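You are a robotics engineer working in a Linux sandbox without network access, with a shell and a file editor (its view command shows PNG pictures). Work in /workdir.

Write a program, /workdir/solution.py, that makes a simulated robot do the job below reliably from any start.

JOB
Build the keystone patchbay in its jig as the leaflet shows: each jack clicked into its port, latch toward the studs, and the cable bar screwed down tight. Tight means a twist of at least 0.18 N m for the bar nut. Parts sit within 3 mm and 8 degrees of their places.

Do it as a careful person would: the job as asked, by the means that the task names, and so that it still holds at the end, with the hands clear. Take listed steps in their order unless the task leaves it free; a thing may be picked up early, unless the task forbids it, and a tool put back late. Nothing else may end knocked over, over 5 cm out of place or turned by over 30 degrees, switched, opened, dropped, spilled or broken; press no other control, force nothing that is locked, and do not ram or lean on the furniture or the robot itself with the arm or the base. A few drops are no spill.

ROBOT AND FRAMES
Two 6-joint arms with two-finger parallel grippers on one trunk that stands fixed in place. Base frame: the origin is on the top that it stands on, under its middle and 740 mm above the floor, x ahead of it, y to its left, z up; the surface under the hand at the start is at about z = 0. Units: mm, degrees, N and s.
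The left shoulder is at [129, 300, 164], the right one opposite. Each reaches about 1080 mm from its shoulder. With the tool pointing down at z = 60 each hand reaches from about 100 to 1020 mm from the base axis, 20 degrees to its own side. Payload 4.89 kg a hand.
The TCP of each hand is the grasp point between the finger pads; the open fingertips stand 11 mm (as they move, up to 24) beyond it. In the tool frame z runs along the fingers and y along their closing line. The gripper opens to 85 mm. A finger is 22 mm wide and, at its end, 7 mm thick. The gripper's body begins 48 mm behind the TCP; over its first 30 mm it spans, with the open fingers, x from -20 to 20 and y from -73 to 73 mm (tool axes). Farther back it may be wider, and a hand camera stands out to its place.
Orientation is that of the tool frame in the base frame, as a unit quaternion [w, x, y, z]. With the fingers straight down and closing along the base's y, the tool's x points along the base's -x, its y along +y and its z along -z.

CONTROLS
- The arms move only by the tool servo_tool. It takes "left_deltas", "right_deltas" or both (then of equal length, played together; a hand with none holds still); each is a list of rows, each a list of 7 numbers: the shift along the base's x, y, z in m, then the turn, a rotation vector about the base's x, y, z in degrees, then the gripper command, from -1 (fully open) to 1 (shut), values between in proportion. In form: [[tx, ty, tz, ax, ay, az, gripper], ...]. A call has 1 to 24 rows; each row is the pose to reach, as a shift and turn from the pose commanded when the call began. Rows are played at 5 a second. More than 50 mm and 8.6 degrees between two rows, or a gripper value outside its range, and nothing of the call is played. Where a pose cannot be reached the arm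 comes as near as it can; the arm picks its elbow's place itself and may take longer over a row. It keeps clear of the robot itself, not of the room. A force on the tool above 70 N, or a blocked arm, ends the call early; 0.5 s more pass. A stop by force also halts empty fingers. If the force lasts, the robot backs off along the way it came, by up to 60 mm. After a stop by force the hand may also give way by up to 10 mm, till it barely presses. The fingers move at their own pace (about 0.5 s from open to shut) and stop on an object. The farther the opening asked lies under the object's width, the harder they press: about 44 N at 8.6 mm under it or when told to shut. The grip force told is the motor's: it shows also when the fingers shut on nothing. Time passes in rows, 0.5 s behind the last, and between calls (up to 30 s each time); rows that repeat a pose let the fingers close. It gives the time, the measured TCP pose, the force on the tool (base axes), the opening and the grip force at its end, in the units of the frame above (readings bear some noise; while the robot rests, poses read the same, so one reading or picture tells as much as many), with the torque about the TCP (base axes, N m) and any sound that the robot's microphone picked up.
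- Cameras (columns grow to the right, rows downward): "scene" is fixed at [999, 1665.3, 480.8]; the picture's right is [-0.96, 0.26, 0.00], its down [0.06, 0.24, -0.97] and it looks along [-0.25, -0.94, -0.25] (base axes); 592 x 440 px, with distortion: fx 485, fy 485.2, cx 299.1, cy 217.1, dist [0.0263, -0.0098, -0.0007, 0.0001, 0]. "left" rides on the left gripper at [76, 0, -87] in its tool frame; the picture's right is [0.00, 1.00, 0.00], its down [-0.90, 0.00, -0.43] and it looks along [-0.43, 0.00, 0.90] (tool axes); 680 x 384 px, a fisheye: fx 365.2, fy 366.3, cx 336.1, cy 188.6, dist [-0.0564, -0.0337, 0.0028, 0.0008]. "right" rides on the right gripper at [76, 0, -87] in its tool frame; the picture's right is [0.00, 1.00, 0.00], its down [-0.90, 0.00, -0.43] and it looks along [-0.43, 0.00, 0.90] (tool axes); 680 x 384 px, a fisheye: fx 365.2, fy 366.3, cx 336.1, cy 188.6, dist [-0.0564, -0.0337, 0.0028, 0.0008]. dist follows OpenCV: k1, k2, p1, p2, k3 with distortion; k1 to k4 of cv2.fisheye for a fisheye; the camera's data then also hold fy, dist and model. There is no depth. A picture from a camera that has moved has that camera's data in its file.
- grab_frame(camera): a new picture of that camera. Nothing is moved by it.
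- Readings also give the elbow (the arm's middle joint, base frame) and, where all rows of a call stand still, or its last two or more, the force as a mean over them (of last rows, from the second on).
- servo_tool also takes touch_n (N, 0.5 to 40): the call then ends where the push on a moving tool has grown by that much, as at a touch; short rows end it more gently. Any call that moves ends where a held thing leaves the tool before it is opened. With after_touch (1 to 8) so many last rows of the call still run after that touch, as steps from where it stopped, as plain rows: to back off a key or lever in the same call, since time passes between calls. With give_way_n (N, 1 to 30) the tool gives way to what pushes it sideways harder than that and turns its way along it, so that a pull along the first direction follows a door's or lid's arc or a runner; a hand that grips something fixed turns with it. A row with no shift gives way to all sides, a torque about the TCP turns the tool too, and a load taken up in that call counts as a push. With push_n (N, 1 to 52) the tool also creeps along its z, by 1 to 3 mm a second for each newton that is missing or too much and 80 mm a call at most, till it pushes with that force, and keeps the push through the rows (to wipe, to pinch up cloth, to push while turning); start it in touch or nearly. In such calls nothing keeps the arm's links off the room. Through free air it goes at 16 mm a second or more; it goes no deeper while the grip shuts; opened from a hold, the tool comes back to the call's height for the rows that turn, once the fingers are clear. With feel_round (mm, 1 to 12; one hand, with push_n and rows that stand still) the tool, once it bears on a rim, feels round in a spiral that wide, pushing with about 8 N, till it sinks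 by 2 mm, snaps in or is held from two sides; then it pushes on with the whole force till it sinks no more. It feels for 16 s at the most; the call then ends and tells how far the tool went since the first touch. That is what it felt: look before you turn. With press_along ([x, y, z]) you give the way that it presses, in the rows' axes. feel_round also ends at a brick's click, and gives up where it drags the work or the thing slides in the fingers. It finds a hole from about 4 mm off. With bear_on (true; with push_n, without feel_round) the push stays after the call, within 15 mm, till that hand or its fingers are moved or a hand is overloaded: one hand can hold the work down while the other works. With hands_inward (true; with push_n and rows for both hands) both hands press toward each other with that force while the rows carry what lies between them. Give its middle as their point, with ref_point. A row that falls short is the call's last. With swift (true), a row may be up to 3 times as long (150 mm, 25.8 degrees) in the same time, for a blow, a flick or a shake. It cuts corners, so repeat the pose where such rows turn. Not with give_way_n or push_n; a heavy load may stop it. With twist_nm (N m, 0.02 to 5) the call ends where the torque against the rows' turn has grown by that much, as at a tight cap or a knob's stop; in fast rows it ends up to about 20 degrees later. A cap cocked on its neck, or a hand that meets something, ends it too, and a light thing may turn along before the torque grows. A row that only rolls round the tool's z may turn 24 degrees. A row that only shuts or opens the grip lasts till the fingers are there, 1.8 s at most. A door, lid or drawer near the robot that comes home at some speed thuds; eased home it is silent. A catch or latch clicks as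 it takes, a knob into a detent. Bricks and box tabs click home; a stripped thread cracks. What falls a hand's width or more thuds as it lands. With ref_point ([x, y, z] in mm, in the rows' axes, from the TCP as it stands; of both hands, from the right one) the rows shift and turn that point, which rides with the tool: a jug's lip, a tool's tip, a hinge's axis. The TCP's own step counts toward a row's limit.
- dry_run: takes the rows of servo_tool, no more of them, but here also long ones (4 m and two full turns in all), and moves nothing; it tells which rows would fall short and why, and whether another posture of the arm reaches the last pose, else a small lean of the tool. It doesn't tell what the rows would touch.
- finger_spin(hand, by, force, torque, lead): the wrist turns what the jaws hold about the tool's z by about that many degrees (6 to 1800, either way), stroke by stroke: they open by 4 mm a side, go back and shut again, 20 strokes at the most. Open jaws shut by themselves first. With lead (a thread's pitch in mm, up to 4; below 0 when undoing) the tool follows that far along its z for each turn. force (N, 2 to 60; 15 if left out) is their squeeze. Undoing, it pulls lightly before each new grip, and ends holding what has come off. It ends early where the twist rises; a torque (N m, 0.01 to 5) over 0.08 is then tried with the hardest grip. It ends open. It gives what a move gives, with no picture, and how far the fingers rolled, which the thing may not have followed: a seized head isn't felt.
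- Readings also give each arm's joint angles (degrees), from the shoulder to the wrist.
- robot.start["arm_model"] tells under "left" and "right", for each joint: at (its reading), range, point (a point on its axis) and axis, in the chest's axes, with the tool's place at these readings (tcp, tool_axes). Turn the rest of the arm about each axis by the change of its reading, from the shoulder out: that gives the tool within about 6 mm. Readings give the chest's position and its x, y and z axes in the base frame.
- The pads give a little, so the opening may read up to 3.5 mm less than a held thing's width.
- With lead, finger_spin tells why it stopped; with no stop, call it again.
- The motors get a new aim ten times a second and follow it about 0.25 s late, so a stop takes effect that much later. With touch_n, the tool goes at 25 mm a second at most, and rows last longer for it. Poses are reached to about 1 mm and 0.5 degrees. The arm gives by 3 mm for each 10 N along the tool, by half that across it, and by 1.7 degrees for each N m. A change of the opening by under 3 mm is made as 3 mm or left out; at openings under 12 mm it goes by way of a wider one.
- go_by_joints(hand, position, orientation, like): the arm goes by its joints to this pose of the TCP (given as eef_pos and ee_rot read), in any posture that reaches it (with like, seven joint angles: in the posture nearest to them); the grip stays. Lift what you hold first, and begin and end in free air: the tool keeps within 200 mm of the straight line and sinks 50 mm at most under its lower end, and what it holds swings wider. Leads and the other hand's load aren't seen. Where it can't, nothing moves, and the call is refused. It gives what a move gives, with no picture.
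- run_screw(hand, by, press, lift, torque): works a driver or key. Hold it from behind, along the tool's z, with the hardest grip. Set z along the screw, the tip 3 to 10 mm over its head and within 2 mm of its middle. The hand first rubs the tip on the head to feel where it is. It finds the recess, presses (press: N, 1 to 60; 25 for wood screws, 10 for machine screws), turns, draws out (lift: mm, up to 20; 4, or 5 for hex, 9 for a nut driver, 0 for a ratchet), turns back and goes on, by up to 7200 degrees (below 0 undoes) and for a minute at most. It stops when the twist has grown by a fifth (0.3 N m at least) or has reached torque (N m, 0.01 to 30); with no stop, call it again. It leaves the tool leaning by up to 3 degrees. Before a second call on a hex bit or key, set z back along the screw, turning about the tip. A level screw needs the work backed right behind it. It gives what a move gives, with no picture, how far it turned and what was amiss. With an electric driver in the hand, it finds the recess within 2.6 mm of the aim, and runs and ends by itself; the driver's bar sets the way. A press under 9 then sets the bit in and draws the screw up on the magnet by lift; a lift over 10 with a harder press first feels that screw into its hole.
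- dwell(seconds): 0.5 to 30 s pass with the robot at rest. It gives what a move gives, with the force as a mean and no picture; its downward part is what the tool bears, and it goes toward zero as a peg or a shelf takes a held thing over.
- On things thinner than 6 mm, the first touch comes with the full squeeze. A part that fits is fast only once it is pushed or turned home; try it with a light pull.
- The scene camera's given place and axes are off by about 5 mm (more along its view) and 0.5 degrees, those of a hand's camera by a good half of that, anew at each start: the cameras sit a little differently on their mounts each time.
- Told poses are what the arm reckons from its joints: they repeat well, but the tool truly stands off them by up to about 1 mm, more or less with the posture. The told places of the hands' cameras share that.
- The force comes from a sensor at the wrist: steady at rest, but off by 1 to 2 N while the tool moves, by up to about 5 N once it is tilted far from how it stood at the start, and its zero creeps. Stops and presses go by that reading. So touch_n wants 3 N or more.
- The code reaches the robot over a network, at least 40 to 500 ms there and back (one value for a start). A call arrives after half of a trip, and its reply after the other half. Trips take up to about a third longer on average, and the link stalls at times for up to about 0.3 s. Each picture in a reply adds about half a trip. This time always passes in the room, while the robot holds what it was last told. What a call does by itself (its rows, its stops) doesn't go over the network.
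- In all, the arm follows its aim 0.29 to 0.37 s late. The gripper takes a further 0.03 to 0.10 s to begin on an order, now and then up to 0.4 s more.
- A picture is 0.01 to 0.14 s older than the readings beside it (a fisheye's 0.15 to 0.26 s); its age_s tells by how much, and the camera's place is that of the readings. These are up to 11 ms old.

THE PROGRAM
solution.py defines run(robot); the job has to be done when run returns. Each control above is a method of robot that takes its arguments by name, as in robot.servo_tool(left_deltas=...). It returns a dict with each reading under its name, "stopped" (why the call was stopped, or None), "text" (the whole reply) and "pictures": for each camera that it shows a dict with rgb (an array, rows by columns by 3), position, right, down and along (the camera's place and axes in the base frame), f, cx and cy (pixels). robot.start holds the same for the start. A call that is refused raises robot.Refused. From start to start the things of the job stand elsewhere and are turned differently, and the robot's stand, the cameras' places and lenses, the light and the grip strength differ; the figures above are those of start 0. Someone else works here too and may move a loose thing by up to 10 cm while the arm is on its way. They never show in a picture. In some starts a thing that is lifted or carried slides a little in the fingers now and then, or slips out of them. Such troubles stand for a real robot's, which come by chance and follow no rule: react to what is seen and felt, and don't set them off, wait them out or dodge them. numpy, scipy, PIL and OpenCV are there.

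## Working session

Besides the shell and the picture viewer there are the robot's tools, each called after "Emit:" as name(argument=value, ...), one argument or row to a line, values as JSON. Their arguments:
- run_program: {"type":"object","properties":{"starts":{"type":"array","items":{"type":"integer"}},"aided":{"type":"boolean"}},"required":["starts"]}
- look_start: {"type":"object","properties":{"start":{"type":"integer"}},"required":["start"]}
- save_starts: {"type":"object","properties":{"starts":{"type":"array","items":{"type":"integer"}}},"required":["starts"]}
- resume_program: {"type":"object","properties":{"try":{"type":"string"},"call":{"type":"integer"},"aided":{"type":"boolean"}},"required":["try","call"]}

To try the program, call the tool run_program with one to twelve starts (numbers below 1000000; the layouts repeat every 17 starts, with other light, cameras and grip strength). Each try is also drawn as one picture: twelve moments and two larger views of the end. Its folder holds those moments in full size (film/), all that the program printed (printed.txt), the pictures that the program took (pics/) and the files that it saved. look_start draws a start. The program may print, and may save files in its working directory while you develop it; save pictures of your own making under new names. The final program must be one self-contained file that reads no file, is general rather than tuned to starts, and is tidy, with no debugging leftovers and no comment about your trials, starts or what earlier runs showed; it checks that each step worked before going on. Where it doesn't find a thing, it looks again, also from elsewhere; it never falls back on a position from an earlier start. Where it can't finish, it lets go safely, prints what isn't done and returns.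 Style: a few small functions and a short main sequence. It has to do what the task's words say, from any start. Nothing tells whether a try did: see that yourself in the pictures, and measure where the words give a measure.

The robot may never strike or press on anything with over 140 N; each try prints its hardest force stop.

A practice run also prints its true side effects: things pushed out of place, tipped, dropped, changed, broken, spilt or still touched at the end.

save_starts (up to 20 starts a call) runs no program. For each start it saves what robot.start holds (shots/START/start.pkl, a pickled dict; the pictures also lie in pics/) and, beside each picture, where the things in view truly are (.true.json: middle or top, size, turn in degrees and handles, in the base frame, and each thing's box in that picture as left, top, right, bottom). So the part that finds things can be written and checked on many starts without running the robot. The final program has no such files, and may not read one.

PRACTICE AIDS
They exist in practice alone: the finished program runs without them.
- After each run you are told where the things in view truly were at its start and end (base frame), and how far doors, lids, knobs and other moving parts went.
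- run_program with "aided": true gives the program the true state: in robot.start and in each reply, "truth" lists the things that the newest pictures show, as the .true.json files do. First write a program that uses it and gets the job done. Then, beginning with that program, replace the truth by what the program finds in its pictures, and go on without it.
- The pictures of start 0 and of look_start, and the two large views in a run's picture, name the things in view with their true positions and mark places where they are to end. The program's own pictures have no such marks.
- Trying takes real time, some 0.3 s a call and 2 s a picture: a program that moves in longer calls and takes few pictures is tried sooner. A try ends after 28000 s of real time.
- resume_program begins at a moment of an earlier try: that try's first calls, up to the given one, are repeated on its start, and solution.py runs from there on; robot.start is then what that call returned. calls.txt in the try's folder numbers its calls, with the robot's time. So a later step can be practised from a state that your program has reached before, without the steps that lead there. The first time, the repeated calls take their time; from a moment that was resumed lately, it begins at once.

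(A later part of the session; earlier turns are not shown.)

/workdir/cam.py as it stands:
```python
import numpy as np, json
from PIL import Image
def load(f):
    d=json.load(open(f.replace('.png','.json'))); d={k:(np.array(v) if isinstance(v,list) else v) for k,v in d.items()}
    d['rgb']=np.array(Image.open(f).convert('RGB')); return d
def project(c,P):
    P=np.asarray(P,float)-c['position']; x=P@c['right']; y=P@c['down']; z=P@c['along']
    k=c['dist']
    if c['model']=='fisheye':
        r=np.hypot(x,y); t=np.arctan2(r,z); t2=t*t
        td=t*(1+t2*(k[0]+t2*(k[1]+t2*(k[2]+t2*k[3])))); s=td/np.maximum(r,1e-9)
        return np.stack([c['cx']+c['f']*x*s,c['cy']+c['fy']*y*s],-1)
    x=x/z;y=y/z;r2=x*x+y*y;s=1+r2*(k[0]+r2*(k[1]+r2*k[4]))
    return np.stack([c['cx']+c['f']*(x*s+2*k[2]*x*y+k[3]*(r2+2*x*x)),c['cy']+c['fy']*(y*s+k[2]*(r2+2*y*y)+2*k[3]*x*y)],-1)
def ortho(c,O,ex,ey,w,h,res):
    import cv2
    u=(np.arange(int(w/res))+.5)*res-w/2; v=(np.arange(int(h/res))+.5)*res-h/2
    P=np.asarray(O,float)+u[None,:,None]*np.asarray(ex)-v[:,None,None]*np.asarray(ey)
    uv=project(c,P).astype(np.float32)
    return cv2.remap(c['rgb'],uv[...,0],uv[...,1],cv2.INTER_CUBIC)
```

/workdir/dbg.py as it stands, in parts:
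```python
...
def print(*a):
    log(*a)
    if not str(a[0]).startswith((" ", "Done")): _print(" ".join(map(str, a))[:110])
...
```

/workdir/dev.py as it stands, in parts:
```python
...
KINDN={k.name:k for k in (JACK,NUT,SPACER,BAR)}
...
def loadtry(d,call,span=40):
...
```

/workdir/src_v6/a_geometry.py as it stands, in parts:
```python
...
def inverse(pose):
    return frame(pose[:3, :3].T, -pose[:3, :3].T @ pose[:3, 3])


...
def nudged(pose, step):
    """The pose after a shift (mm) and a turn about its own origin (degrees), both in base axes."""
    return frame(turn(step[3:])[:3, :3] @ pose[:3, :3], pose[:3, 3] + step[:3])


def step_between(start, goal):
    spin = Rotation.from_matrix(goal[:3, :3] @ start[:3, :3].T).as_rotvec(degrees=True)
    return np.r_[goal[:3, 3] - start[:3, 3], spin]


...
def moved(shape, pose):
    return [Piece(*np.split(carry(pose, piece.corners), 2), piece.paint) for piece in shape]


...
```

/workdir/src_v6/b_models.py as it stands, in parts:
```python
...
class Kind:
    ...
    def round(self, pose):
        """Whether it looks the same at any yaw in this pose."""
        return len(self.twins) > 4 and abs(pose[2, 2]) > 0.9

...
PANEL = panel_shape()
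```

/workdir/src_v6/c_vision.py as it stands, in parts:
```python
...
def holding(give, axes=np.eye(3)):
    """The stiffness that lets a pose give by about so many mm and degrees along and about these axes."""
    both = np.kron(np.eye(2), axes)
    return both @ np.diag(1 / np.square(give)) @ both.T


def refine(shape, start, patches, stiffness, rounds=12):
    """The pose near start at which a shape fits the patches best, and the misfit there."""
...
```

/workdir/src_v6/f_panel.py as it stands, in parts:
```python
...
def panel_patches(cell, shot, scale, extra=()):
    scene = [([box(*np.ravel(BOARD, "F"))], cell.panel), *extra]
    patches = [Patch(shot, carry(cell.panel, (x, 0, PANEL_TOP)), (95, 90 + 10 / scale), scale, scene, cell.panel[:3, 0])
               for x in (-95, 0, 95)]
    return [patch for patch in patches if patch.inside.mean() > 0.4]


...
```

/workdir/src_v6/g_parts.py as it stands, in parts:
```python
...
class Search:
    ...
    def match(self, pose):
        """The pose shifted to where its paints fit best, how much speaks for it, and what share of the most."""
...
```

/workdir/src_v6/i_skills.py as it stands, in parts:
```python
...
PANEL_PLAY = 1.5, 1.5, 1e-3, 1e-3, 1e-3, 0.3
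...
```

Emit:
run_program(
  starts=[84,85],
)

```text
start 84: the program ran to its end; ended at 1482 s after 780 calls; force stops 0; side effects: none; picture: runs/049_start84/film.png
truly, at the start (base frame, mm): spacer tube middle [433.0, 624.0, 25.0], turned -124.0 degrees; spacer tube middle [306.0, 497.0, 25.0], turned -43.0 degrees; cable bar middle [390.0, 284.0, 23.0], turned -135.0 degrees; panel jack middle [525.0, 602.0, 17.0], turned -153.0 degrees; panel jack middle [216.0, 224.0, 17.0], turned 162.0 degrees; panel jack middle [530.0, 496.0, 17.0], turned 60.0 degrees; panel jack middle [163.0, 263.0, 17.0], turned -19.0 degrees; panel jack middle [640.0, 409.0, 17.0], turned 28.0 degrees; panel jack middle [584.0, 503.0, 17.0], turned -60.0 degrees; panel jack middle [243.0, 71.0, 17.0], turned -29.0 degrees; panel jack middle [298.0, 90.0, 17.0], turned -51.0 degrees; bar nut middle [52.0, 70.0, 8.0], turned -64.0 degrees; bar nut middle [383.0, 167.0, 16.0], turned -36.0 degrees; patchbay leaflet middle [566.0, 134.0, 133.0], turned -137.0 degrees; keystone panel middle [298.0, 376.0, 35.0], turned -135.0 degrees; patchbay kit board middle [348.0, 327.0, 10.0], turned -135.0 degrees
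truly, at the end (base frame, mm): spacer tube middle [232.0, 289.0, 34.0], turned -156.0 degrees; cable bar middle [308.0, 366.0, 53.0], turned -135.0 degrees; panel jack middle [356.0, 437.0, 25.0], turned -135.0 degrees; panel jack middle [339.0, 420.0, 24.0], turned -135.0 degrees; panel jack middle [322.0, 403.0, 25.0], turned -135.0 degrees; panel jack middle [305.0, 386.0, 25.0], turned -135.0 degrees; panel jack middle [288.0, 369.0, 25.0], turned -136.0 degrees; panel jack middle [271.0, 352.0, 25.0], turned -136.0 degrees; panel jack middle [254.0, 335.0, 25.0], turned -135.0 degrees; panel jack middle [237.0, 319.0, 25.0], turned -134.0 degrees; bar nut middle [231.0, 290.0, 63.0], turned 56.0 degrees; bar nut middle [384.0, 442.0, 63.0], turned 146.0 degrees
Done: the blue jack in port 1.
Done: the blue jack in port 2.
Done: the orange jack in port 3.
Done: the orange jack in port 7.
Done: the green jack in port 4.
Done: the green jack in port 8.
Done: the red jack in port 6.
Done: the white jack in port 5.
Done: the spacer on stud 1.
Done: the spacer on stud 2.
Done: the cable bar on the spacers.
Done: the nut on stud 1.
Done: the nut on stud 2.

start 85: the program ran to its end; ended at 1683 s after 853 calls; force stops 0; side effects: none; picture: runs/049_start85/film.png
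truly, at the start (base frame, mm): spacer tube middle [469.0, 469.0, 25.0], turned -79.0 degrees; spacer tube middle [534.0, 310.0, 25.0], turned -91.0 degrees; cable bar middle [390.0, 284.0, 23.0], turned -135.0 degrees; panel jack middle [372.0, 555.0, 17.0], turned -169.0 degrees; panel jack middle [488.0, 252.0, 17.0], turned 98.0 degrees; panel jack middle [583.0, 533.0, 17.0], turned -146.0 degrees; panel jack middle [219.0, 56.0, 17.0], turned 55.0 degrees; panel jack middle [499.0, 678.0, 9.0], turned 4.0 degrees; panel jack middle [529.0, 639.0, 13.0], turned 45.0 degrees; panel jack middle [163.0, 263.0, 17.0], turned -110.0 degrees; panel jack middle [120.0, 207.0, 18.0], turned -83.0 degrees; bar nut middle [293.0, 158.0, 16.0], turned -115.0 degrees; bar nut middle [61.0, 75.0, 8.0], turned -117.0 degrees; patchbay leaflet middle [535.0, 99.0, 133.0], turned -136.0 degrees; blue network lead middle [567.0, 749.0, 3.0]; white network lead middle [616.0, 700.0, 3.0]
truly, at the end (base frame, mm): spacer tube middle [231.0, 291.0, 34.0], turned -80.0 degrees; cable bar middle [307.0, 367.0, 53.0], turned -135.0 degrees; panel jack middle [356.0, 438.0, 25.0], turned -135.0 degrees; panel jack middle [339.0, 421.0, 24.0], turned -135.0 degrees; panel jack middle [254.0, 336.0, 25.0], turned -135.0 degrees; panel jack middle [236.0, 320.0, 25.0], turned -135.0 degrees; panel jack middle [288.0, 370.0, 25.0], turned -137.0 degrees; panel jack middle [271.0, 353.0, 25.0], turned -135.0 degrees; panel jack middle [322.0, 404.0, 24.0], turned -135.0 degrees; panel jack middle [305.0, 387.0, 25.0], turned -135.0 degrees; bar nut middle [231.0, 291.0, 63.0], turned 47.0 degrees; bar nut middle [385.0, 443.0, 63.0], turned 139.0 degrees
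Done: the blue jack in port 1.
Done: the blue jack in port 2.
Done: the orange jack in port 3.
Done: the orange jack in port 7.
Done: the green jack in port 4.
Done: the green jack in port 8.
Done: the red jack in port 6.
Done: the white jack in port 5.
Done: the spacer on stud 1.
Done: the spacer on stud 2.
Done: the cable bar on the spacers.
Done: the nut on stud 1.
Done: the nut on stud 2.
```

```bash
cd /workdir; sed -n 296,406p runs/048_start81/log.txt | cut -c1-230; grep -n "panel \[\|calibrated" runs/048_start81/log.txt | head -30
```

```text
 964   1798  seen_at [ 0.1 -0.5 -0.  -0.  -0.   0.7] | panel jack true-est [ 0.4 -0.   0.3] tilt 0 est 0
 966   1802    servo_ {'touch_n': 6} z 46.6 F [1.0, 0.1, 0.5] Tz -0.01 gap 41.2 
 968   1803  held gap 24.8 | panel jack true-est [0.  0.1 0.5] tilt 1 est 0
 968   1803  seen_at [-0.2 -0.1 -0.   0.   0.  -0.8] | panel jack true-est [0.2 0.2 0.3] tilt 1 est 0
 972   1811  held gap 24.8 | panel jack true-est [ 0.1 -0.5 -0.3] tilt 1 est 0
 972   1811  seen_at [ 0.6  0.2 -0.   0.  -0.   0. ] | panel jack true-est [-0.5 -0.7 -0.3] tilt 1 est 0
 972   1811  panel [ 1.1  0.6 -0.   0.  -0.   0.2]
 975   1816    servo_ {'touch_n': 5} z 53.1 F [1.1, -0.1, 0.9] Tz 0.0 gap 24.8 touch
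 976   1818    servo_ {'touch_n': 22} z 47.2 F [1.4, 0.0, 2.1] Tz 0.0 gap 24.8 touch heard: snap
 978   1822  Done: the white jack in port 5.
 978   1822  LOCATE the spacer on stud 1
 984   1829  examine steel True [-133.7  194.7   25.1] flat | spacer tube true-est [-0.2  0.3 -0.1] tilt 0 est 0
 984   1829  MOVE steel left [-133.7  194.7   25.1] -> seat lean 0 0 width 14.1 
 992   1848  seen_at [ 0.8  0.7  0.   0.  -0.  -0. ] | spacer tube true-est [-1.  -0.4 -0.1] tilt 0 est 0
 994   1853    servo_ {'touch_n': 6} z 49.3 F [1.5, -0.3, 0.7] Tz 0.0 gap 30.0 
 996   1854  held gap 13.6 | spacer tube true-est [-1.4 -0.7 -0.1] tilt 0 est 0
 996   1854  seen_at [-0.1 -0.4  0.   0.  -0.   0. ] | spacer tube true-est [-1.3 -0.3 -0.1] tilt 0 est 0
1000   1858  held gap 13.6 | spacer tube true-est [-0.6 -1.1 -0.2] tilt 0 est 0
1000   1858  seen_at [-0.1 -0.1  0.  -0.   0.   0. ] | spacer tube true-est [-0.5 -1.  -0.2] tilt 0 est 0
1000   1858  panel [ 1.5  0.3 -0.  -0.  -0.  -0.4]
1003   1864    servo_ {'touch_n': 7} z 96.6 F [2.2, 0.2, 0.4] Tz 0.01 gap 13.6 
1004   1865    servo_ {'touch_n': 10} z 96.2 F [2.3, -0.4, 0.4] Tz 0.0 gap 13.6 touch
1005   1885    servo_ {'push_n': 10, 'feel_round': 3} z 57.6 F [10.6, -6.6, 6.6] Tz -0.02 gap 12.8 
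1008   1889    servo_ {'touch_n': 10} z 57.4 F [-3.6, -3.8, 11.5] Tz -0.02 gap 12.8 
1011   1892  panel [-2.3 -0.5 -0.  -0.  -0.   0.1]
1011   1892  Done: the spacer on stud 1.
1011   1892  LOCATE the spacer on stud 2
1017   1901  examine steel True [ 49.2 201.   25.2] flat | spacer tube true-est [-0.4  0.1 -0.1] tilt 0 est 0
1017   1901  MOVE steel right [ 49.2 201.   25.2] -> [90.  72.  25.1] lean 15 15 width 14.1 
1025   1924  seen_at [-0.5 -0.2  0.  -0.   0.   0. ] | spacer tube true-est [ 0.1  0.4 -0.1] tilt 0 est 180
1027   1928    servo_ {'touch_n': 6} z 48.7 F [1.2, -0.4, 0.4] Tz -0.04 gap 30.0 
1033   1936    servo_ {'touch_n': 4} z 48.5 F [1.1, -0.3, 1.3] Tz -0.03 gap 13.2 touch
1035   1940  LOCATE the spacer on stud 2
1041   1946  examine steel True [89.8 71.9 25.1] flat | spacer tube true-est [ 0.1  0.5 -0.1] tilt 0 est 0
1041   1946  MOVE steel right [89.8 71.9 25.1] -> seat lean 0 0 width 14.1 
1045   1951  seen_at [ 0.1  0.2  0.   0.  -0.  -0. ] | spacer tube true-est [ 0.   0.4 -0.1] tilt 0 est 180
1047   1955    servo_ {'touch_n': 6} z 49.9 F [1.1, -0.1, 0.6] Tz 0.0 gap 30.4 
1049   1957  held gap 13.6 | spacer tube true-est [ 0.1  0.4 -0.7] tilt 0 est 180
1049   1957  seen_at [ 0.5  0.  -0.   0.  -0.   0. ] | spacer tube true-est [-0.4  0.3 -0.1] tilt 0 est 180
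1053   1960  held gap 13.6 | spacer tube true-est [-1.  -0.4 -0.3] tilt 0 est 180
1053   1960  seen_at [ 0.  -0.1  0.  -0.  -0.  -0. ] | spacer tube true-est [-1.  -0.3 -0.3] tilt 0 est 180
1053   1960  panel [-0.3  2.2  0.  -0.   0.   0.4]
1056   1965    servo_ {'touch_n': 7} z 103.8 F [2.0, -0.2, 1.3] Tz -0.01 gap 13.6 touch
1057   1972    servo_ {'push_n': 10, 'feel_round': 3} z 58.5 F [1.1, 0.0, 1.4] Tz -0.01 gap 13.2 stopped in row 6 (right hand): it sank and bears again, or is held from two sides; the commanded pose is now the measured one
1058   1973    servo_ {'touch_n': 10} z 58.4 F [0.6, -2.3, 7.9] Tz -0.02 gap 13.2 
1061   1977  panel [-1.8  2.1  0.  -0.   0.   0.4]
1061   1977  Trouble with the spacer on stud 2: the steel spacer stands too high in its seat.
1061   1977  LOCATE the spacer on stud 2
1067   1983  examine steel True [111.6  12.2  33.3] flat | spacer tube true-est [-0.1  0.3  0.7] tilt 0 est 0
1067   1983  MOVE steel right [111.6  12.2  33.3] -> seat lean 0 0 width 14.1 
1071   1990  seen_at [ 0.   0.1  0.  -0.   0.  -0. ] | spacer tube true-est [-0.1  0.1  0.7] tilt 0 est 180
1073   1994    servo_ {'touch_n': 6} z 57.8 F [1.2, 0.2, 0.6] Tz -0.02 gap 30.4 
1075   1996  held gap 14.0 | spacer tube true-est [0.2 0.3 0.4] tilt 0 est 180
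1075   1996  seen_at [ 1.   0.1 -0.  -0.   0.  -0. ] | spacer tube true-est [-0.8  0.2  0.7] tilt 0 est 180
1076   1997    servo_ {'touch_n': 10} z 57.8 F [0.5, -1.0, 5.3] Tz -0.02 gap 14.0 
1078   2001  Done: the spacer on stud 2.
1078   2001  LOCATE the cable bar on the spacers
1084   2008  examine white True [  3.4 131.3  22.6] flat | cable bar true-est [0.2 0.6 0.4] tilt 0 est 0
1084   2008  MOVE white right [  3.4 131.3  22.6] -> seat lean 0 0 width 18.0 
1088   2032  seen_at [-0.1 -0.  -0.  -0.   0.  -0.1] | cable bar true-est [0.2 0.6 0.4] tilt 0 est 180
1090   2038    servo_ {'touch_n': 6} z 40.3 F [1.5, -0.1, 0.6] Tz -0.01 gap 33.5 
1092   2040  held gap 18.0 | cable bar true-est [0.3 0.2 2.7] tilt 0 est 180
1092   2040  seen_at [-0.1 -0.   0.   0.  -0.   0.2] | cable bar true-est [0.4 0.3 0.4] tilt 0 est 180
1096   2045    servo_ {} z 142.5 F [1.5, -0.2, 0.2] Tz -0.05 gap 32.0  heard: thud
1098   2046  held gap 0.0 | cable bar true-est [   1.6   -1.7 -113.8] tilt 0 est 173
1100   2050  Trouble with the cable bar on the spacers: INJECTED at [  3.  94. 125.].
1100   2050  LOCATE the cable bar on the spacers
1106   2056  examine white True [ 3.3 96.2 10.6] flat | cable bar true-est [ 0.1 -0.1  0.4] tilt 0 est 0
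1106   2056  MOVE white right [ 3.3 96.2 10.6] -> seat lean 0 0 width 18.0 
1110   2090  seen_at [ 0.3  0.5 -0.  -0.   0.   0.1] | cable bar true-est [-0.2 -0.6  0.4] tilt 0 est 180
1112   2097    servo_ {'touch_n': 6} z 32.3 F [1.3, -0.1, 0.6] Tz -0.02 gap 34.4 
1114   2098  held gap 18.0 | cable bar true-est [-0.2 -0.2  2.2] tilt 0 est 180
1114   2098  seen_at [-0.2  0.2 -0.  -0.   0.   0.2] | cable bar true-est [-0.  -0.4  0.4] tilt 0 est 180
1120   2106  held gap 0.0 | keystone panel true-est [ -20.7   27.6 -106.1] tilt 0 est 174
1122   2109  Trouble with the cable bar on the spacers: INJECTED at [  8.  33. 141.].
1122   2109  LOCATE the cable bar on the spacers
1128   2115  examine white True [ 1.1 43.8 10.6] flat | cable bar true-est [-0.1 -0.4  0.4] tilt 0 est 0
1128   2115  MOVE none
1131   2152    servo_ {'touch_n': 5} z 33.6 F [1.3, 0.2, 0.6] Tz -0.01 gap 0.0 
1132   2155    servo_ {'touch_n': 8} z 36.2 F [3.1, 3.8, 4.8] Tz -0.06 gap 0.0 
1133   2157  Trouble with the cable bar on the spacers: no hand can get hold of the white bar where it lies.
1133   2157  LOCATE the cable bar on the spacers
1139   2163  examine white True [41.6 53.8 10.6] flat | cable bar true-est [-0.8  0.5  0.4] tilt 0 est 0
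1139   2163  MOVE white right [41.6 53.8 10.6] -> seat lean 0 0 width 18.0 
1143   2196  seen_at [-0.6 -0.3 -0.  -0.   0.   0. ] | cable bar true-est [-0.3  0.8  0.4] tilt 0 est 180
1145   2202    servo_ {'touch_n': 6} z 31.5 F [1.5, -0.1, 0.9] Tz 0.0 gap 34.4 
1147   2203  held gap 18.0 | cable bar true-est [-0.1  1.   2.5] tilt 0 est 180
1147   2203  seen_at [ 0.4  0.3  0.  -0.   0.  -0. ] | cable bar true-est [-0.5  0.8  0.4] tilt 0 est 180
1151   2208  held gap 18.0 | cable bar true-est [-0.1  0.8 -0.1] tilt 0 est 180
1151   2208  seen_at [-0.2  0.2 -0.   0.  -0.  -0. ] | cable bar true-est [ 0.   0.6 -0.1] tilt 0 est 180
1151   2208  panel [-2.6 -0.4 -0.  -0.  -0.   0. ]
1154   2214    servo_ {'touch_n': 7} z 79.5 F [1.5, -0.4, 0.4] Tz 0.02 gap 18.0 
1155   2216    servo_ {'touch_n': 10} z 79.0 F [0.7, -1.2, 2.2] Tz -0.02 gap 18.0 touch
1156   2232    servo_ {'push_n': 10, 'feel_round': 3} z 74.2 F [2.1, 0.7, 1.1] Tz 0.01 gap 18.4 stopped in row 6 (right hand): it sank and bears again, or is held from two sides; the commanded pose is now the measured one
1157   2233    servo_ {'touch_n': 10} z 74.2 F [1.3, -0.3, 5.1] Tz -0.24 gap 18.0 
1160   2236  panel [ 0.3  0.1 -0.  -0.   0.   0.1]
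1160   2236  Done: the cable bar on the spacers.
1160   2236  LOCATE the nut on stud 1
1166   2247  examine yellow True [ 14.7 -60.6  15.6] flat | bar nut true-est [-0.1  0.1  0.4] tilt 0 est 0
1166   2247  MOVE yellow right [ 14.7 -60.6  15.6] -> seat lean 0 0 width 26.2 
1170   2253  seen_at [-0.3 -0.1  0.  -0.   0.   0. ] | bar nut true-est [0.3 0.2 0.4] tilt 0 est 0
1172   2257    servo_ {'touch_n': 6} z 35.5 F [1.5, -0.1, 0.6] Tz -0.01 gap 42.0 
1174   2259  held gap 25.6 | bar nut true-est [0.5 0.3 0.5] tilt 0 est 0
1174   2259  seen_at [ 0.4 -0.4 -0.  -0.  -0.  -0. ] | bar nut true-est [0.1 0.7 0.4] tilt 0 est 0
1178   2263  held gap 25.6 | bar nut true-est [-0.6  1.2 -0.2] tilt 0 est 0
1178   2263  seen_at [-0.3 -0.  -0.  -0.  -0.   0. ] | bar nut true-est [-0.3  1.2 -0.2] tilt 0 est 0
1178   2263  panel [ 0.4  0.7 -0.   0.   0.  -0. ]
1182   2271    servo_ {'touch_n': 4} z 90.3 F [1.7, -0.2, 1.3] Tz -0.02 gap 25.6 touch
1184   2274    servo_ {'twist_nm': 0.2} z 90.2 F [2.5, -1.5, 5.1] Tz 0.0 gap 25.6 
1188   2281  Trouble with the nut on stud 1: the yellow nut is not in the fingers as it should be.
1188   2281  LOCATE the nut on stud 1
1:  20     30  calibrated left [-3.7 -1.5 -6.1 -0.2  0.4 -0.2] [263.5 341. ] -134.82
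2:  37     72  calibrated right [ 0.7  0.3  1.5 -0.1  0.3 -0.6] [262.6 340.9] -134.51
45: 199    367  panel [ 1.3 -0.5  0.   0.  -0.  -0. ]
70: 265    492  panel [ 1.9 -0.5  0.  -0.  -0.   0.1]
125: 439    793  panel [ 1.7 -0.4 -0.  -0.   0.   0.1]
155: 524    962  panel [ 0.2 -0.1  0.  -0.  -0.   0.2]
201: 668   1219  panel [ 0.8 -0.2 -0.  -0.  -0.   0.1]
260: 847   1556  panel [ 0.1  0.2  0.  -0.  -0.   0.1]
279: 901   1662  panel [ 0.8  0.4 -0.  -0.   0.   0.1]
302: 972   1811  panel [ 1.1  0.6 -0.   0.  -0.   0.2]
315:1000   1858  panel [ 1.5  0.3 -0.  -0.  -0.  -0.4]
320:1011   1892  panel [-2.3 -0.5 -0.  -0.  -0.   0.1]
337:1053   1960  panel [-0.3  2.2  0.  -0.   0.   0.4]
341:1061   1977  panel [-1.8  2.1  0.  -0.   0.   0.4]
386:1151   2208  panel [-2.6 -0.4 -0.  -0.  -0.   0. ]
391:1160   2236  panel [ 0.3  0.1 -0.  -0.   0.   0.1]
402:1178   2263  panel [ 0.4  0.7 -0.   0.   0.  -0. ]
440:1297   2458  panel [ 0.5  0.2  0.   0.   0.  -0. ]
455:1337   2520  panel [0.8 0.3 0.  0.  0.  0.1]
476:1397   2610  panel [-0.  0.  0.  0.  0. -0.]
507:1488   2773  panel [ 0.8 -0.   0.   0.   0.   0.2]
522:1528   2829  panel [ 1.1  0.4  0.   0.   0.  -0. ]
538:1568   2892  panel [1.1 0.  0.  0.  0.  0.2]
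554:1609   2952  panel [1.  0.1 0.  0.  0.  0.1]
```

```bash
cd /workdir; cat src/c_vision.py
```

```text
# ---------------------------------------------------------------- pictures

class Shot:
    """One picture of a hand camera, with the true camera pose as far as it is known."""

    def __init__(self, picture, arm, rods):
        self.lens, self.arm, self.gap = picture, arm, arm.gap
        self.rgb = picture["rgb"].astype(np.float32)
        axes = np.array([picture["right"], picture["down"], picture["along"]], float).T
        self.told = frame(Rotation.from_matrix(axes).as_matrix(), picture["position"])
        self.tool = self.told @ inverse(CAMERA_MOUNT)
        self.blockers = np.vstack([placed(hand_balls(round(self.gap)), self.tool) + (0, 0, 0, 3), rod_balls(rods)])

    @property
    def pose(self):
        return self.told @ self.arm.mount_error

    def project(self, points):
        x, y, z = np.moveaxis(carry(inverse(self.pose), points), -1, 0)
        radius = np.maximum(np.hypot(x, y), 1e-9)
        angle = np.minimum(np.arctan2(radius, z), 1.15)
        bent = angle * np.polyval([*self.lens["dist"][::-1], 1], angle ** 2) / radius
        return np.stack([self.lens["cx"] + self.lens["f"] * x * bent,
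                         self.lens["cy"] + self.lens["fy"] * y * bent], -1).astype(np.float32)

    def sample(self, points, blur=0.0):
        """The colours at a grid of points, and which of them lie in the picture."""
        pixels = self.project(points)
        size = np.array(self.rgb.shape[1::-1])
        inside = ((pixels > 1) & (pixels < size - 2)).all(-1)
        inside &= np.linalg.norm(pixels - size / 2, axis=-1) < 0.48 * size[0]
        rgb = cv2.GaussianBlur(self.rgb, (0, 0), blur) if blur > 0.3 else self.rgb
        return cv2.remap(rgb, pixels, None, cv2.INTER_LINEAR, borderMode=cv2.BORDER_REPLICATE), inside

    def top_view(self, points):
        """The colours at a grid of points, and which of them are in the picture and not behind the robot."""
        rgb, inside = self.sample(points)
        toward, radius = self.blockers[:, :3] - self.pose[:3, 3], self.blockers[:, 3]
        tangent = np.sqrt(np.maximum((toward ** 2).sum(1) - radius ** 2, 0))
        hidden = unit(points[::4, ::4] - self.pose[:3, 3]) @ toward[tangent > radius].T > tangent[tangent > radius]
        return rgb, inside & (cv2.resize(hidden.any(-1).astype(np.float32), inside.shape[::-1]) == 0)


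def cast(eye, rays, shape, pose):
    """Depth, face number and paint of what each ray hits first on a shape."""
    start, ways = carry(inverse(pose), eye), (pose[:3, :3].T @ rays.T).astype(np.float32)
    depth = np.full(len(rays), np.inf, np.float32)
    face, paint = np.zeros(len(rays), int), np.full(len(rays), OTHER)
    for number, piece in enumerate(shape):
        toward = (piece.middle - start).astype(np.float32)
        least = np.sqrt(toward @ toward - piece.radius ** 2) if toward @ toward > piece.radius ** 2 else -np.inf
        near = np.flatnonzero(toward @ ways > least)
        room = (piece.offsets - piece.normals @ start).astype(np.float32)
        if not len(near) or room.min() >= 0:
            continue
        rate = (piece.normals / (room[:, None] + 1e-9)).astype(np.float32) @ ways[:, near]
        front = np.flatnonzero(room < 0)
        enter = rate[front].min(0)
        hit = (enter > np.maximum(rate[room >= 0].max(0), 1e-9)) & (enter * depth[near] > 1)
        near = near[hit]
        depth[near], paint[near] = 1 / enter[hit], piece.paint
        face[near] = 32 * number + front[rate[front][:, hit].argmin(0)]
    return depth, face, paint


class Patch:
    """A window of a shot, redrawn as a pinhole picture about a point, to compare shapes with."""

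    def __init__(self, shot, centre, size, scale, scene=(), right=None):
        self.eye, self.scale = shot.pose[:3, 3], scale
        along = unit(centre - self.eye)
        down = unit(np.cross(along, shot.pose[:3, 0] if right is None else right))
        self.axes = np.array([np.cross(down, along), down, along]).T
        self.range = np.linalg.norm(centre - self.eye)
        self.focal = scale * self.range
        width, height = (int(side * scale) for side in size)
        self.size = height, width
        rows, columns = np.mgrid[:height, :width]
        self.grid = np.stack([columns - (width - 1) / 2, rows - (height - 1) / 2, 0 * rows + self.focal], -1)
        zoom = self.focal / shot.lens["f"]
        self.rgb, self.inside = shot.sample(self.eye + self.grid @ self.axes.T, 0.6 / zoom)
        self.blur = np.hypot(LENS_BLUR * zoom, 0.7)
        dither = np.stack([(columns * 0.755 + rows * 0.57) % 1, (columns * 0.57 + rows * 0.755 + 0.5) % 1,
                           0 * rows + 0.5], -1) - 0.5
        self.rays = unit((self.grid + dither).reshape(-1, 3) @ self.axes.T)
        self.depth, self.face = np.full(len(self.rays), 1e4, np.float32), np.zeros(len(self.rays), int)
        for number, (shape, pose) in enumerate([(finger_shape(shot.gap), shot.tool), *scene]):
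            depth, face, _ = cast(self.eye, self.rays, shape, pose)
            nearer = depth < self.depth
            self.depth[nearer], self.face[nearer] = depth[nearer], face[nearer] + 8192 * (number + 1)

    def draw(self, shape, pose):
        """Depth (infinite off the shape), face number and paint per pixel, with the scene around it."""
        depth, face, paint = cast(self.eye, self.rays, shape, pose)
        seen = depth < self.depth + 3
        maps = np.where(seen, depth, np.inf), np.where(seen, face + 1, self.face), np.where(seen, paint, OTHER)
        return [m.reshape(self.size) for m in maps]

    def shade(self, face):
        """The picture that fits best if the colour varies smoothly within each face."""
        _, face = np.unique(face, return_inverse=True)
        face, cell = face.reshape(self.size), max(2.5 * self.scale, 3)
        rows, columns = np.mgrid[:self.size[0], :self.size[1]] / cell + 1
        high, wide = int(rows.max()) + 3, int(columns.max()) + 3
        slot = ((face * high + (rows + 0.5).astype(int)) * wide + (columns + 0.5).astype(int)).ravel()
        rim = cv2.morphologyEx(face.astype(np.float32), cv2.MORPH_GRADIENT, np.ones((3, 3))) > 0
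        weight = (np.exp(-5 * cv2.GaussianBlur(rim.astype(np.float32), (0, 0), self.blur)) * self.inside).ravel()

        def gather(values):
            sums = np.bincount(slot, weight * values, (face.max() + 1) * high * wide).reshape(-1, high, wide)
            return ndimage.gaussian_filter(sums, (0, 1.2, 1.2), mode="constant", truncate=3)

        total, fitted = gather(1.0) + 1e-6, np.zeros_like(self.rgb)
        lookup = np.stack([columns, rows + face * high], -1).astype(np.float32)
        for _ in range(2):
            rest = (self.rgb - fitted).reshape(-1, 3)
            atlas = np.stack([gather(channel) / total for channel in rest.T], -1).reshape(-1, wide, 3)
            sharp = cv2.remap(atlas.astype(np.float32), lookup, None, cv2.INTER_LINEAR)
            fitted += cv2.GaussianBlur(sharp, (0, 0), self.blur)
        return fitted

    def misfits(self, shape, pose):
        """The misfit on and about a shape at this pose: with it in the scene, and without it."""
        depth, face, _ = self.draw(shape, pose)
        near = ndimage.binary_dilation(depth < np.inf, iterations=6) & self.inside
        errors = (self.rgb - self.shade(faces) for faces in (face, self.face))
        return [np.log1p((error ** 2).sum(-1) / MISFIT_SCALE ** 2)[near].sum() for error in errors]

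    def compare(self, shape, pose):
        """Misfit of the shape at this pose, with its normal equations for a small step of the pose."""
        depth, face, _ = self.draw(shape, pose)
        fitted = self.shade(face)
        error = self.rgb - fitted
        squared = (error ** 2).sum(-1) / MISFIT_SCALE ** 2
        misfit = np.log1p(squared)[self.inside].sum() / self.scale ** 2
        reach = 2 * int(2 * self.blur) + 1
        depth = cv2.erode(np.minimum(depth, 1e4), np.ones((reach, reach)))
        used = (depth < np.minimum(self.depth.reshape(self.size) + 8, 1e4)) & self.inside
        local = unit(self.grid[used]) * depth[used, None]
        d_row, d_column = (g[used] * self.focal / local[:, 2:] for g in np.gradient(fitted, axis=(0, 1)))
        d_along = -(d_column * local[:, :1] + d_row * local[:, 1:2]) / local[:, 2:]
        by_shift = -np.stack([d_column, d_row, d_along], -1) @ self.axes.T
        lever = local @ self.axes.T + self.eye - pose[:3, 3]
        slope = np.concatenate([by_shift, np.radians(np.cross(lever[:, None], by_shift))], -1).reshape(-1, 6)
        weighted = slope.T * np.repeat(1 / (1 + squared[used] / 4), 3) / (MISFIT_SCALE * self.scale) ** 2
        return misfit, weighted @ slope, weighted @ error[used].ravel()


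def holding(give, axes=np.eye(3)):
    """The stiffness that lets a pose give by about so many mm and degrees along and about these axes."""
    both = np.kron(np.eye(2), axes)
    return both @ np.diag(1 / np.square(give)) @ both.T


def refine(shape, start, patches, stiffness, rounds=12):
    """The pose near start at which a shape fits the patches best, and the misfit there."""
    pose, fits = start, []
    for _ in range(rounds):
        misfit, normal, pull = map(sum, zip(*(patch.compare(shape, pose) for patch in patches)))
        away = step_between(start, pose)
        fits.append((misfit + away @ stiffness @ away, pose, misfit))
        step = 1.3 * np.linalg.solve(normal + stiffness, pull - stiffness @ away)
        pose = nudged(pose, step)
        if np.abs(step).max() < 0.06:
            break
    return min(fits, key=lambda fit: fit[0])[1:]
```

```bash
cd /workdir; grep -h -B2 -A2 "feel_round" runs/04[37]_*/log.txt | cut -c1-200 | head -80; grep -c feel_round runs/04[378]_*/log.txt | tr '\n' ' '
```

```text
 532   1047    servo_ {'touch_n': 5} z 55.9 F [0.8, 0.6, 0.4] Tz 0.0 gap 24.8 touch
 533   1049    servo_ {'touch_n': 22} z 55.0 F [-0.6, 0.3, -0.3] Tz 0.01 gap 24.8 touch
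 534   1055    servo_ {'push_n': 34, 'feel_round': 3} z 46.7 F [0.8, 0.4, 0.9] Tz 0.01 gap 24.8 stopped in row 6 (right hand): it sank and bears again, or is held from two sides; the commanded pose is
 536   1058  Done: the white jack in port 5.
 536   1058  LOCATE the spacer on stud 1
--
 558   1095  panel [ 0.7  0.7 -0.  -0.  -0.  -0.2]
 561   1099    servo_ {'touch_n': 7} z 103.7 F [-0.5, 0.0, 0.4] Tz 0.0 gap 13.6 touch
 562   1109    servo_ {'push_n': 10, 'feel_round': 3} z 58.1 F [-0.5, -0.4, 0.4] Tz 0.01 gap 13.1 stopped in row 6 (left hand): it sank and bears again, or is held from two sides; the commanded pose i
 563   1110    servo_ {'touch_n': 10} z 58.1 F [-2.1, -1.0, 9.5] Tz 0.02 gap 13.1 
 566   1114  panel [ 3.3 -2.2 -0.   0.  -0.   0.7]
--
 613   1193  panel [ 2.2  1.5 -0.  -0.   0.   0.1]
 616   1199    servo_ {'touch_n': 7} z 82.4 F [-0.3, -0.8, 1.7] Tz -0.01 gap 17.9 touch
 617   1204    servo_ {'push_n': 10, 'feel_round': 3} z 74.7 F [-0.1, -0.5, 1.5] Tz 0.0 gap 17.9 stopped in row 6 (right hand): it sank and bears again, or is held from two sides; the commanded pose i
 618   1206    servo_ {'touch_n': 10} z 74.6 F [-0.7, 0.0, 1.1] Tz 0.02 gap 17.9 touch
 619   1213    servo_ {'push_n': 10, 'feel_round': 3} z 71.3 F [-1.4, 2.5, 0.3] Tz 0.01 gap 17.9 stopped in row 6 (right hand): it sank and bears again, or is held from two sides; the commanded pose i
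 620   1215    servo_ {'touch_n': 10} z 70.6 F [-3.5, 2.6, 4.8] Tz 0.12 gap 17.9 
 623   1219  panel [ 2.7  0.3  0.  -0.   0.   0.5]
--
 545   1062    servo_ {'touch_n': 7} z 96.0 F [0.0, -0.2, -0.1] Tz 0.02 gap 13.9 
 546   1063    servo_ {'touch_n': 10} z 95.8 F [-0.1, 0.0, 0.5] Tz 0.01 gap 13.9 touch
 547   1070    servo_ {'push_n': 10, 'feel_round': 3} z 57.9 F [-0.2, 0.1, 0.7] Tz 0.04 gap 13.9 stopped in row 6 (left hand): it sank and bears again, or is held from two sides; the commanded pose is
 548   1072    servo_ {'touch_n': 10} z 57.9 F [-2.1, -1.1, 9.2] Tz 0.04 gap 13.9 
 551   1076  panel [ 0.  -0.5  0.   0.  -0.  -0.1]
--
 596   1152    servo_ {'touch_n': 7} z 96.7 F [-0.6, -0.8, 1.1] Tz 0.0 gap 13.7 
 597   1153    servo_ {'touch_n': 10} z 95.4 F [-0.5, -1.3, 1.1] Tz -0.02 gap 13.7 touch
 598   1162    servo_ {'push_n': 10, 'feel_round': 3} z 58.1 F [-1.3, 1.5, 1.4] Tz -0.02 gap 13.2 stopped in row 6 (right hand): it sank and bears again, or is held from two sides; the commanded pose 
 599   1164    servo_ {'touch_n': 10} z 58.0 F [-2.0, 1.7, 6.6] Tz 0.01 gap 13.2 
 602   1167  panel [ 0.4 -1.   0.   0.   0.  -0.1]
--
 623   1215    servo_ {'touch_n': 7} z 75.2 F [1.0, 0.4, 2.0] Tz -0.05 gap 18.0 
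 624   1216    servo_ {'touch_n': 10} z 75.0 F [-0.3, -1.0, 3.5] Tz -0.07 gap 18.0 touch
 625   1224    servo_ {'push_n': 10, 'feel_round': 3} z 70.9 F [-2.6, 1.5, 2.2] Tz -0.02 gap 18.0 stopped in row 6 (right hand): it sank and bears again, or is held from two sides; the commanded pose 
 626   1226    servo_ {'touch_n': 10} z 70.6 F [-3.2, 0.4, 6.3] Tz -0.05 gap 18.0 
 629   1230  panel [-0.3 -1.2  0.   0.  -0.   0. ]
--
 520    964    servo_ {'touch_n': 7} z 95.9 F [-0.3, -0.5, 0.8] Tz 0.01 gap 13.4 
 521    965    servo_ {'touch_n': 10} z 95.6 F [0.3, -0.1, 0.2] Tz -0.02 gap 13.1 touch
 522    974    servo_ {'push_n': 10, 'feel_round': 3} z 57.5 F [-0.1, -0.8, 0.5] Tz 0.0 gap 13.1 stopped in row 6 (left hand): it sank and bears again, or is held from two sides; the commanded pose is
 523    975    servo_ {'touch_n': 10} z 57.5 F [-1.9, -1.3, 9.6] Tz -0.01 gap 13.1 
 526    978  panel [ 1.4 -1.5  0.   0.  -0.   0.3]
--
 572   1059    servo_ {'touch_n': 7} z 97.0 F [0.8, 0.8, -0.3] Tz 0.01 gap 13.4 
 573   1060    servo_ {'touch_n': 10} z 96.2 F [0.3, 0.8, 0.3] Tz 0.02 gap 13.4 touch
 574   1065    servo_ {'push_n': 10, 'feel_round': 3} z 58.1 F [0.1, 0.8, 0.8] Tz 0.03 gap 13.4 stopped in row 6 (right hand): it sank and bears again, or is held from two sides; the commanded pose is
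 575   1066    servo_ {'touch_n': 10} z 58.1 F [0.0, 0.6, 6.5] Tz 0.0 gap 13.4 
 578   1070  panel [ 0.5 -0.2  0.  -0.   0.  -0.2]
--
 600   1123    servo_ {'touch_n': 7} z 76.2 F [-0.9, -1.1, 1.3] Tz -0.05 gap 17.9 
 601   1125    servo_ {'touch_n': 10} z 75.8 F [-0.2, -0.1, 0.8] Tz -0.02 gap 17.9 touch
 602   1134    servo_ {'push_n': 10, 'feel_round': 3} z 72.0 F [-1.1, 1.6, -1.0] Tz 0.02 gap 17.9 stopped in row 6 (right hand): it sank and bears again, or is held from two sides; the commanded pose 
 603   1135    servo_ {'touch_n': 10} z 71.3 F [-3.6, 2.3, 6.2] Tz -0.18 gap 17.9 
 606   1139  panel [ 0.8 -0.7  0.  -0.   0.   0.4]
--
 642   1358    servo_ {'touch_n': 7} z 97.4 F [-0.3, -0.1, 1.4] Tz -0.01 gap 12.9 
 643   1360    servo_ {'touch_n': 10} z 96.0 F [-0.2, -0.9, 1.1] Tz -0.02 gap 12.9 touch
 644   1368    servo_ {'push_n': 10, 'feel_round': 3} z 57.9 F [-0.7, 1.0, 1.2] Tz -0.02 gap 12.9 stopped in row 6 (left hand): it sank and bears again, or is held from two sides; the commanded pose i
 645   1370    servo_ {'touch_n': 10} z 57.9 F [-2.1, 0.2, 6.4] Tz 0.0 gap 12.9 
 648   1374  panel [-0.7 -0.2  0.   0.  -0.   0.1]
--
 716   1520  panel [ 2.4  1.4  0.   0.   0.  -0. ]
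 719   1527    servo_ {'touch_n': 7} z 83.1 F [-1.2, -0.7, 0.3] Tz 0.0 gap 17.8 touch
 720   1532    servo_ {'push_n': 10, 'feel_round': 3} z 71.5 F [-1.4, -0.1, 1.1] Tz 0.01 gap 17.8 stopped in row 6 (right hand): it sank and bears again, or is held from two sides; the commanded pose 
 721   1533    servo_ {'touch_n': 10} z 71.5 F [-2.1, -2.1, 5.6] Tz 0.0 gap 17.8 
 724   1537  panel [ 1.4  0.7  0.  -0.   0.   0. ]
--
 569   1152  panel [ 3.5 -1.2  0.   0.  -0.  -0.1]
 572   1158    servo_ {'touch_n': 7} z 102.8 F [-0.7, -0.4, 0.3] Tz 0.0 gap 13.2 touch
 573   1164    servo_ {'push_n': 10, 'feel_round': 3} z 58.2 F [-0.7, -1.2, 0.7] Tz 0.0 gap 13.2 stopped in row 6 (left hand): it sank and bears again, or is held from two sides; the commanded pose is
 574   1165    servo_ {'touch_n': 10} z 58.2 F [-3.6, -1.9, 9.5] Tz 0.0 gap 13.2 
 577   1169  panel [ 3.4 -1.4  0.   0.  -0.  -0.1]
--
 625   1270  panel [ 2.9  1.4 -0.  -0.   0.   0.1]
 628   1277    servo_ {'touch_n': 7} z 82.3 F [-1.7, 0.4, 1.3] Tz 0.05 gap 18.0 touch
 629   1283    servo_ {'push_n': 10, 'feel_round': 3} z 70.6 F [0.1, 1.6, 1.5] Tz 0.04 gap 18.0 stopped in row 6 (right hand): it sank and bears again, or is held from two sides; the commanded pose is
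 630   1284    servo_ {'touch_n': 10} z 70.4 F [-1.5, 0.0, 5.6] Tz 0.05 gap 18.0 
 633   1289  panel [ 2.2  0.2  0.  -0.   0.  -0.3]
--
runs/043_start47/log.txt:2 runs/043_start48/log.txt:2 runs/043_start49/log.txt:3 runs/043_start50/log.txt:3 runs/043_start54/log.txt:2 runs/043_start55/log.txt:2 runs/043_start56/log.txt:3 runs/043_start57/log.txt:3 runs/043_start59/log.txt:1 runs/047_start60/log.txt:2 runs/047_start61/log.txt:1 runs/047_start62/log.txt:3 runs/047_start63/log.txt:1 runs/047_start64/log.txt:2 runs/047_start65/log.txt:2 runs/047_start66/log.txt:4 runs/047_start67/log.txt:1 runs/047_start68/log.txt:1 runs/047_start69/log.txt:1 runs/047_start70/log.txt:4 runs/047_start71/log.txt:0 runs/048_start72/log.txt:1 runs/048_start73/log.txt:2 runs/048_start74/log.txt:1 runs/048_start75/log.txt:1 runs/048_start76/log.txt:2 runs/048_start77/log.txt:0 runs/048_start78/log.txt:2 runs/048_start79/log.txt:2 runs/048_start81/log.txt:3 runs/048_start82/log.txt:2 runs/048_start83/log.txt:1 
```

```bash
cd /workdir; cat > t_drift.py <<'EOF'
from dev import *
import re,sys
def variant(cell, shot, kind, pose, scales, play):
    fitted = [moved(part.kind.shape, inverse(cell.panel) @ part.pose) for part in cell.parts if part.fitted]
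    shape=sum(fitted, PANEL); panel=cell.panel
    for scale in scales:
        patches = panel_patches(cell, shot, scale, [(kind.shape, pose)])
        panel, m = refine(shape, panel, patches, holding(play))
    return panel
d='runs/048_start81'
for call in (1053,1151,1178,1297,1337,1397,1488):
    cell,S=loadtry(d,call,1); s=S[call]; kind=KINDN[s.v['part'][0]]; held=s.v['pose']@inverse(s.v['grasp'])
    T=[t for t in s.v['truth'] if t['name']=='keystone panel']
    print(call,kind.name,'true',T and np.subtract(T[0]['centre'],cell.panel[:3,3])[:2])
    for scales in ((1.6,),(0.7,1.6),(0.5,1.6),(0.35,0.7,1.6)):
        t=time.time(); print('   ',scales,step_between(cell.panel,variant(cell,s,kind,held,scales,PANEL_PLAY)),round(time.time()-t,1))
EOF
OMP_NUM_THREADS=1 python3 t_drift.py
```

```text
1053 spacer true [-2.58 -0.88]
    (1.6,) [-0.34  2.17  0.   -0.    0.    0.38] 0.3
    (0.7, 1.6) [-3.51 -0.62  0.   -0.   -0.    0.49] 0.2
    (0.5, 1.6) [-3.61 -0.57  0.   -0.    0.    0.53] 0.2
    (0.35, 0.7, 1.6) [-3.63 -0.56  0.   -0.    0.    0.56] 0.2
1151 bar true [-2.58 -0.88]
    (1.6,) [-2.6  -0.39 -0.   -0.   -0.    0.04] 0.5
    (0.7, 1.6) [-2.81 -0.51 -0.   -0.   -0.    0.  ] 0.3
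    (0.5, 1.6) [-2.89 -0.55 -0.   -0.   -0.    0.12] 0.4
    (0.35, 0.7, 1.6) [-2.92 -0.54 -0.   -0.   -0.   -0.  ] 0.4
1178 nut true [-3.58 -1.88]
    (1.6,) [ 0.38  0.7  -0.    0.    0.   -0.05] 0.7
    (0.7, 1.6) [-2.54 -2.27 -0.    0.   -0.   -0.11] 0.6
    (0.5, 1.6) [-2.51 -2.29 -0.    0.   -0.   -0.13] 0.5
    (0.35, 0.7, 1.6) [-2.5  -2.36 -0.    0.   -0.   -0.15] 0.5
1297 nut true [-3.58 -1.88]
    (1.6,) [ 0.54  0.24  0.    0.    0.   -0.  ] 0.2
    (0.7, 1.6) [0.54 0.22 0.   0.   0.   0.01] 0.2
    (0.5, 1.6) [-2.41 -2.53  0.    0.    0.   -0.09] 0.2
    (0.35, 0.7, 1.6) [-2.33 -2.53  0.    0.    0.   -0.06] 0.2
1337 nut true [-3.58 -1.88]
    (1.6,) [0.83 0.27 0.   0.   0.   0.09] 0.2
    (0.7, 1.6) [0.92 0.3  0.   0.   0.   0.1 ] 0.2
    (0.5, 1.6) [-2.15 -2.66  0.    0.    0.    0.06] 0.2
    (0.35, 0.7, 1.6) [-2.16 -2.69  0.    0.    0.    0.05] 0.2
1397 nut true [-3.58 -1.88]
    (1.6,) [0. 0. 0. 0. 0. 0.] 0.2
    (0.7, 1.6) [-2.32 -2.05  0.    0.    0.   -0.14] 0.6
    (0.5, 1.6) [-2.38 -2.03  0.    0.    0.   -0.17] 0.7
    (0.35, 0.7, 1.6) [-2.38 -2.04  0.    0.    0.   -0.17] 0.6
1488 nut true [-3.58 -1.88]
    (1.6,) [ 0.84 -0.02  0.    0.    0.    0.2 ] 0.2
    (0.7, 1.6) [ 0.8  -0.07  0.    0.    0.    0.2 ] 0.2
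    (0.5, 1.6) [-2.1  -2.84  0.    0.    0.    0.12] 0.2
    (0.35, 0.7, 1.6) [-2.1  -2.79  0.    0.    0.    0.09] 0.2
```

```bash
cd /workdir; cat > t_drift.py <<'EOF'
from dev import *
import re,sys
def variant(cell, shot, kind, pose, scales, play, off):
    fitted = [moved(part.kind.shape, inverse(cell.panel) @ part.pose) for part in cell.parts if part.fitted]
    keep=cell.panel; cell.panel=nudged(keep,off)
    shape=sum(fitted, PANEL); panel=cell.panel
    for scale in scales:
        patches = panel_patches(cell, shot, scale, [(kind.shape, pose)])
        panel, m = refine(shape, panel, patches, holding(play))
    cell.panel=keep
    return step_between(keep,panel)[[0,1,5]]
rng=np.random.default_rng(int(sys.argv[1])); out=[]
SC=((1.6,),(0.5,1.6),(0.35,0.7,1.6))
for d in sorted(glob.glob('runs/04[37]_*'))[int(sys.argv[1])::2]:
    calls=[int(l.split()[0]) for l in open(d+'/log.txt') if re.match(r'\s*\d+\s+\d+\s+panel \[',l)]
    for call in calls:
        cell,S=loadtry(d,call,0); s=S[call]
        if s.v['part']: kind=KINDN[s.v['part'][0]]; held=s.v['pose']@inverse(s.v['grasp'])
        else: continue
        a=rng.uniform(0,6.28); off=np.r_[5*np.cos(a),5*np.sin(a),0,0,0,rng.normal(0,0.7)]
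        r=[variant(cell,s,kind,held,sc,PANEL_PLAY,o) for o in (np.zeros(6),off) for sc in SC]
        out.append((d,call,kind.name,s.arm.name,np.array(r)))
pickle.dump(out,open(f'drift{sys.argv[1]}.pkl','wb'))
EOF
(OMP_NUM_THREADS=1 timeout 570 python3 t_drift.py 0 & OMP_NUM_THREADS=1 timeout 570 python3 t_drift.py 1; wait); ls drift*.pkl; sed -n '1003,1009p' runs/048_start81/calls.txt | cut -c1-300
```

```text
drift0.pkl
drift1.pkl
1003 1863.6 s servo_tool
1004 1864.7 s servo_tool
1005 1885.0 s servo_tool
1006 1886.5 s servo_tool
1007 1887.7 s servo_tool
1008 1889.0 s servo_tool
1009 1890.9 s servo_tool
```

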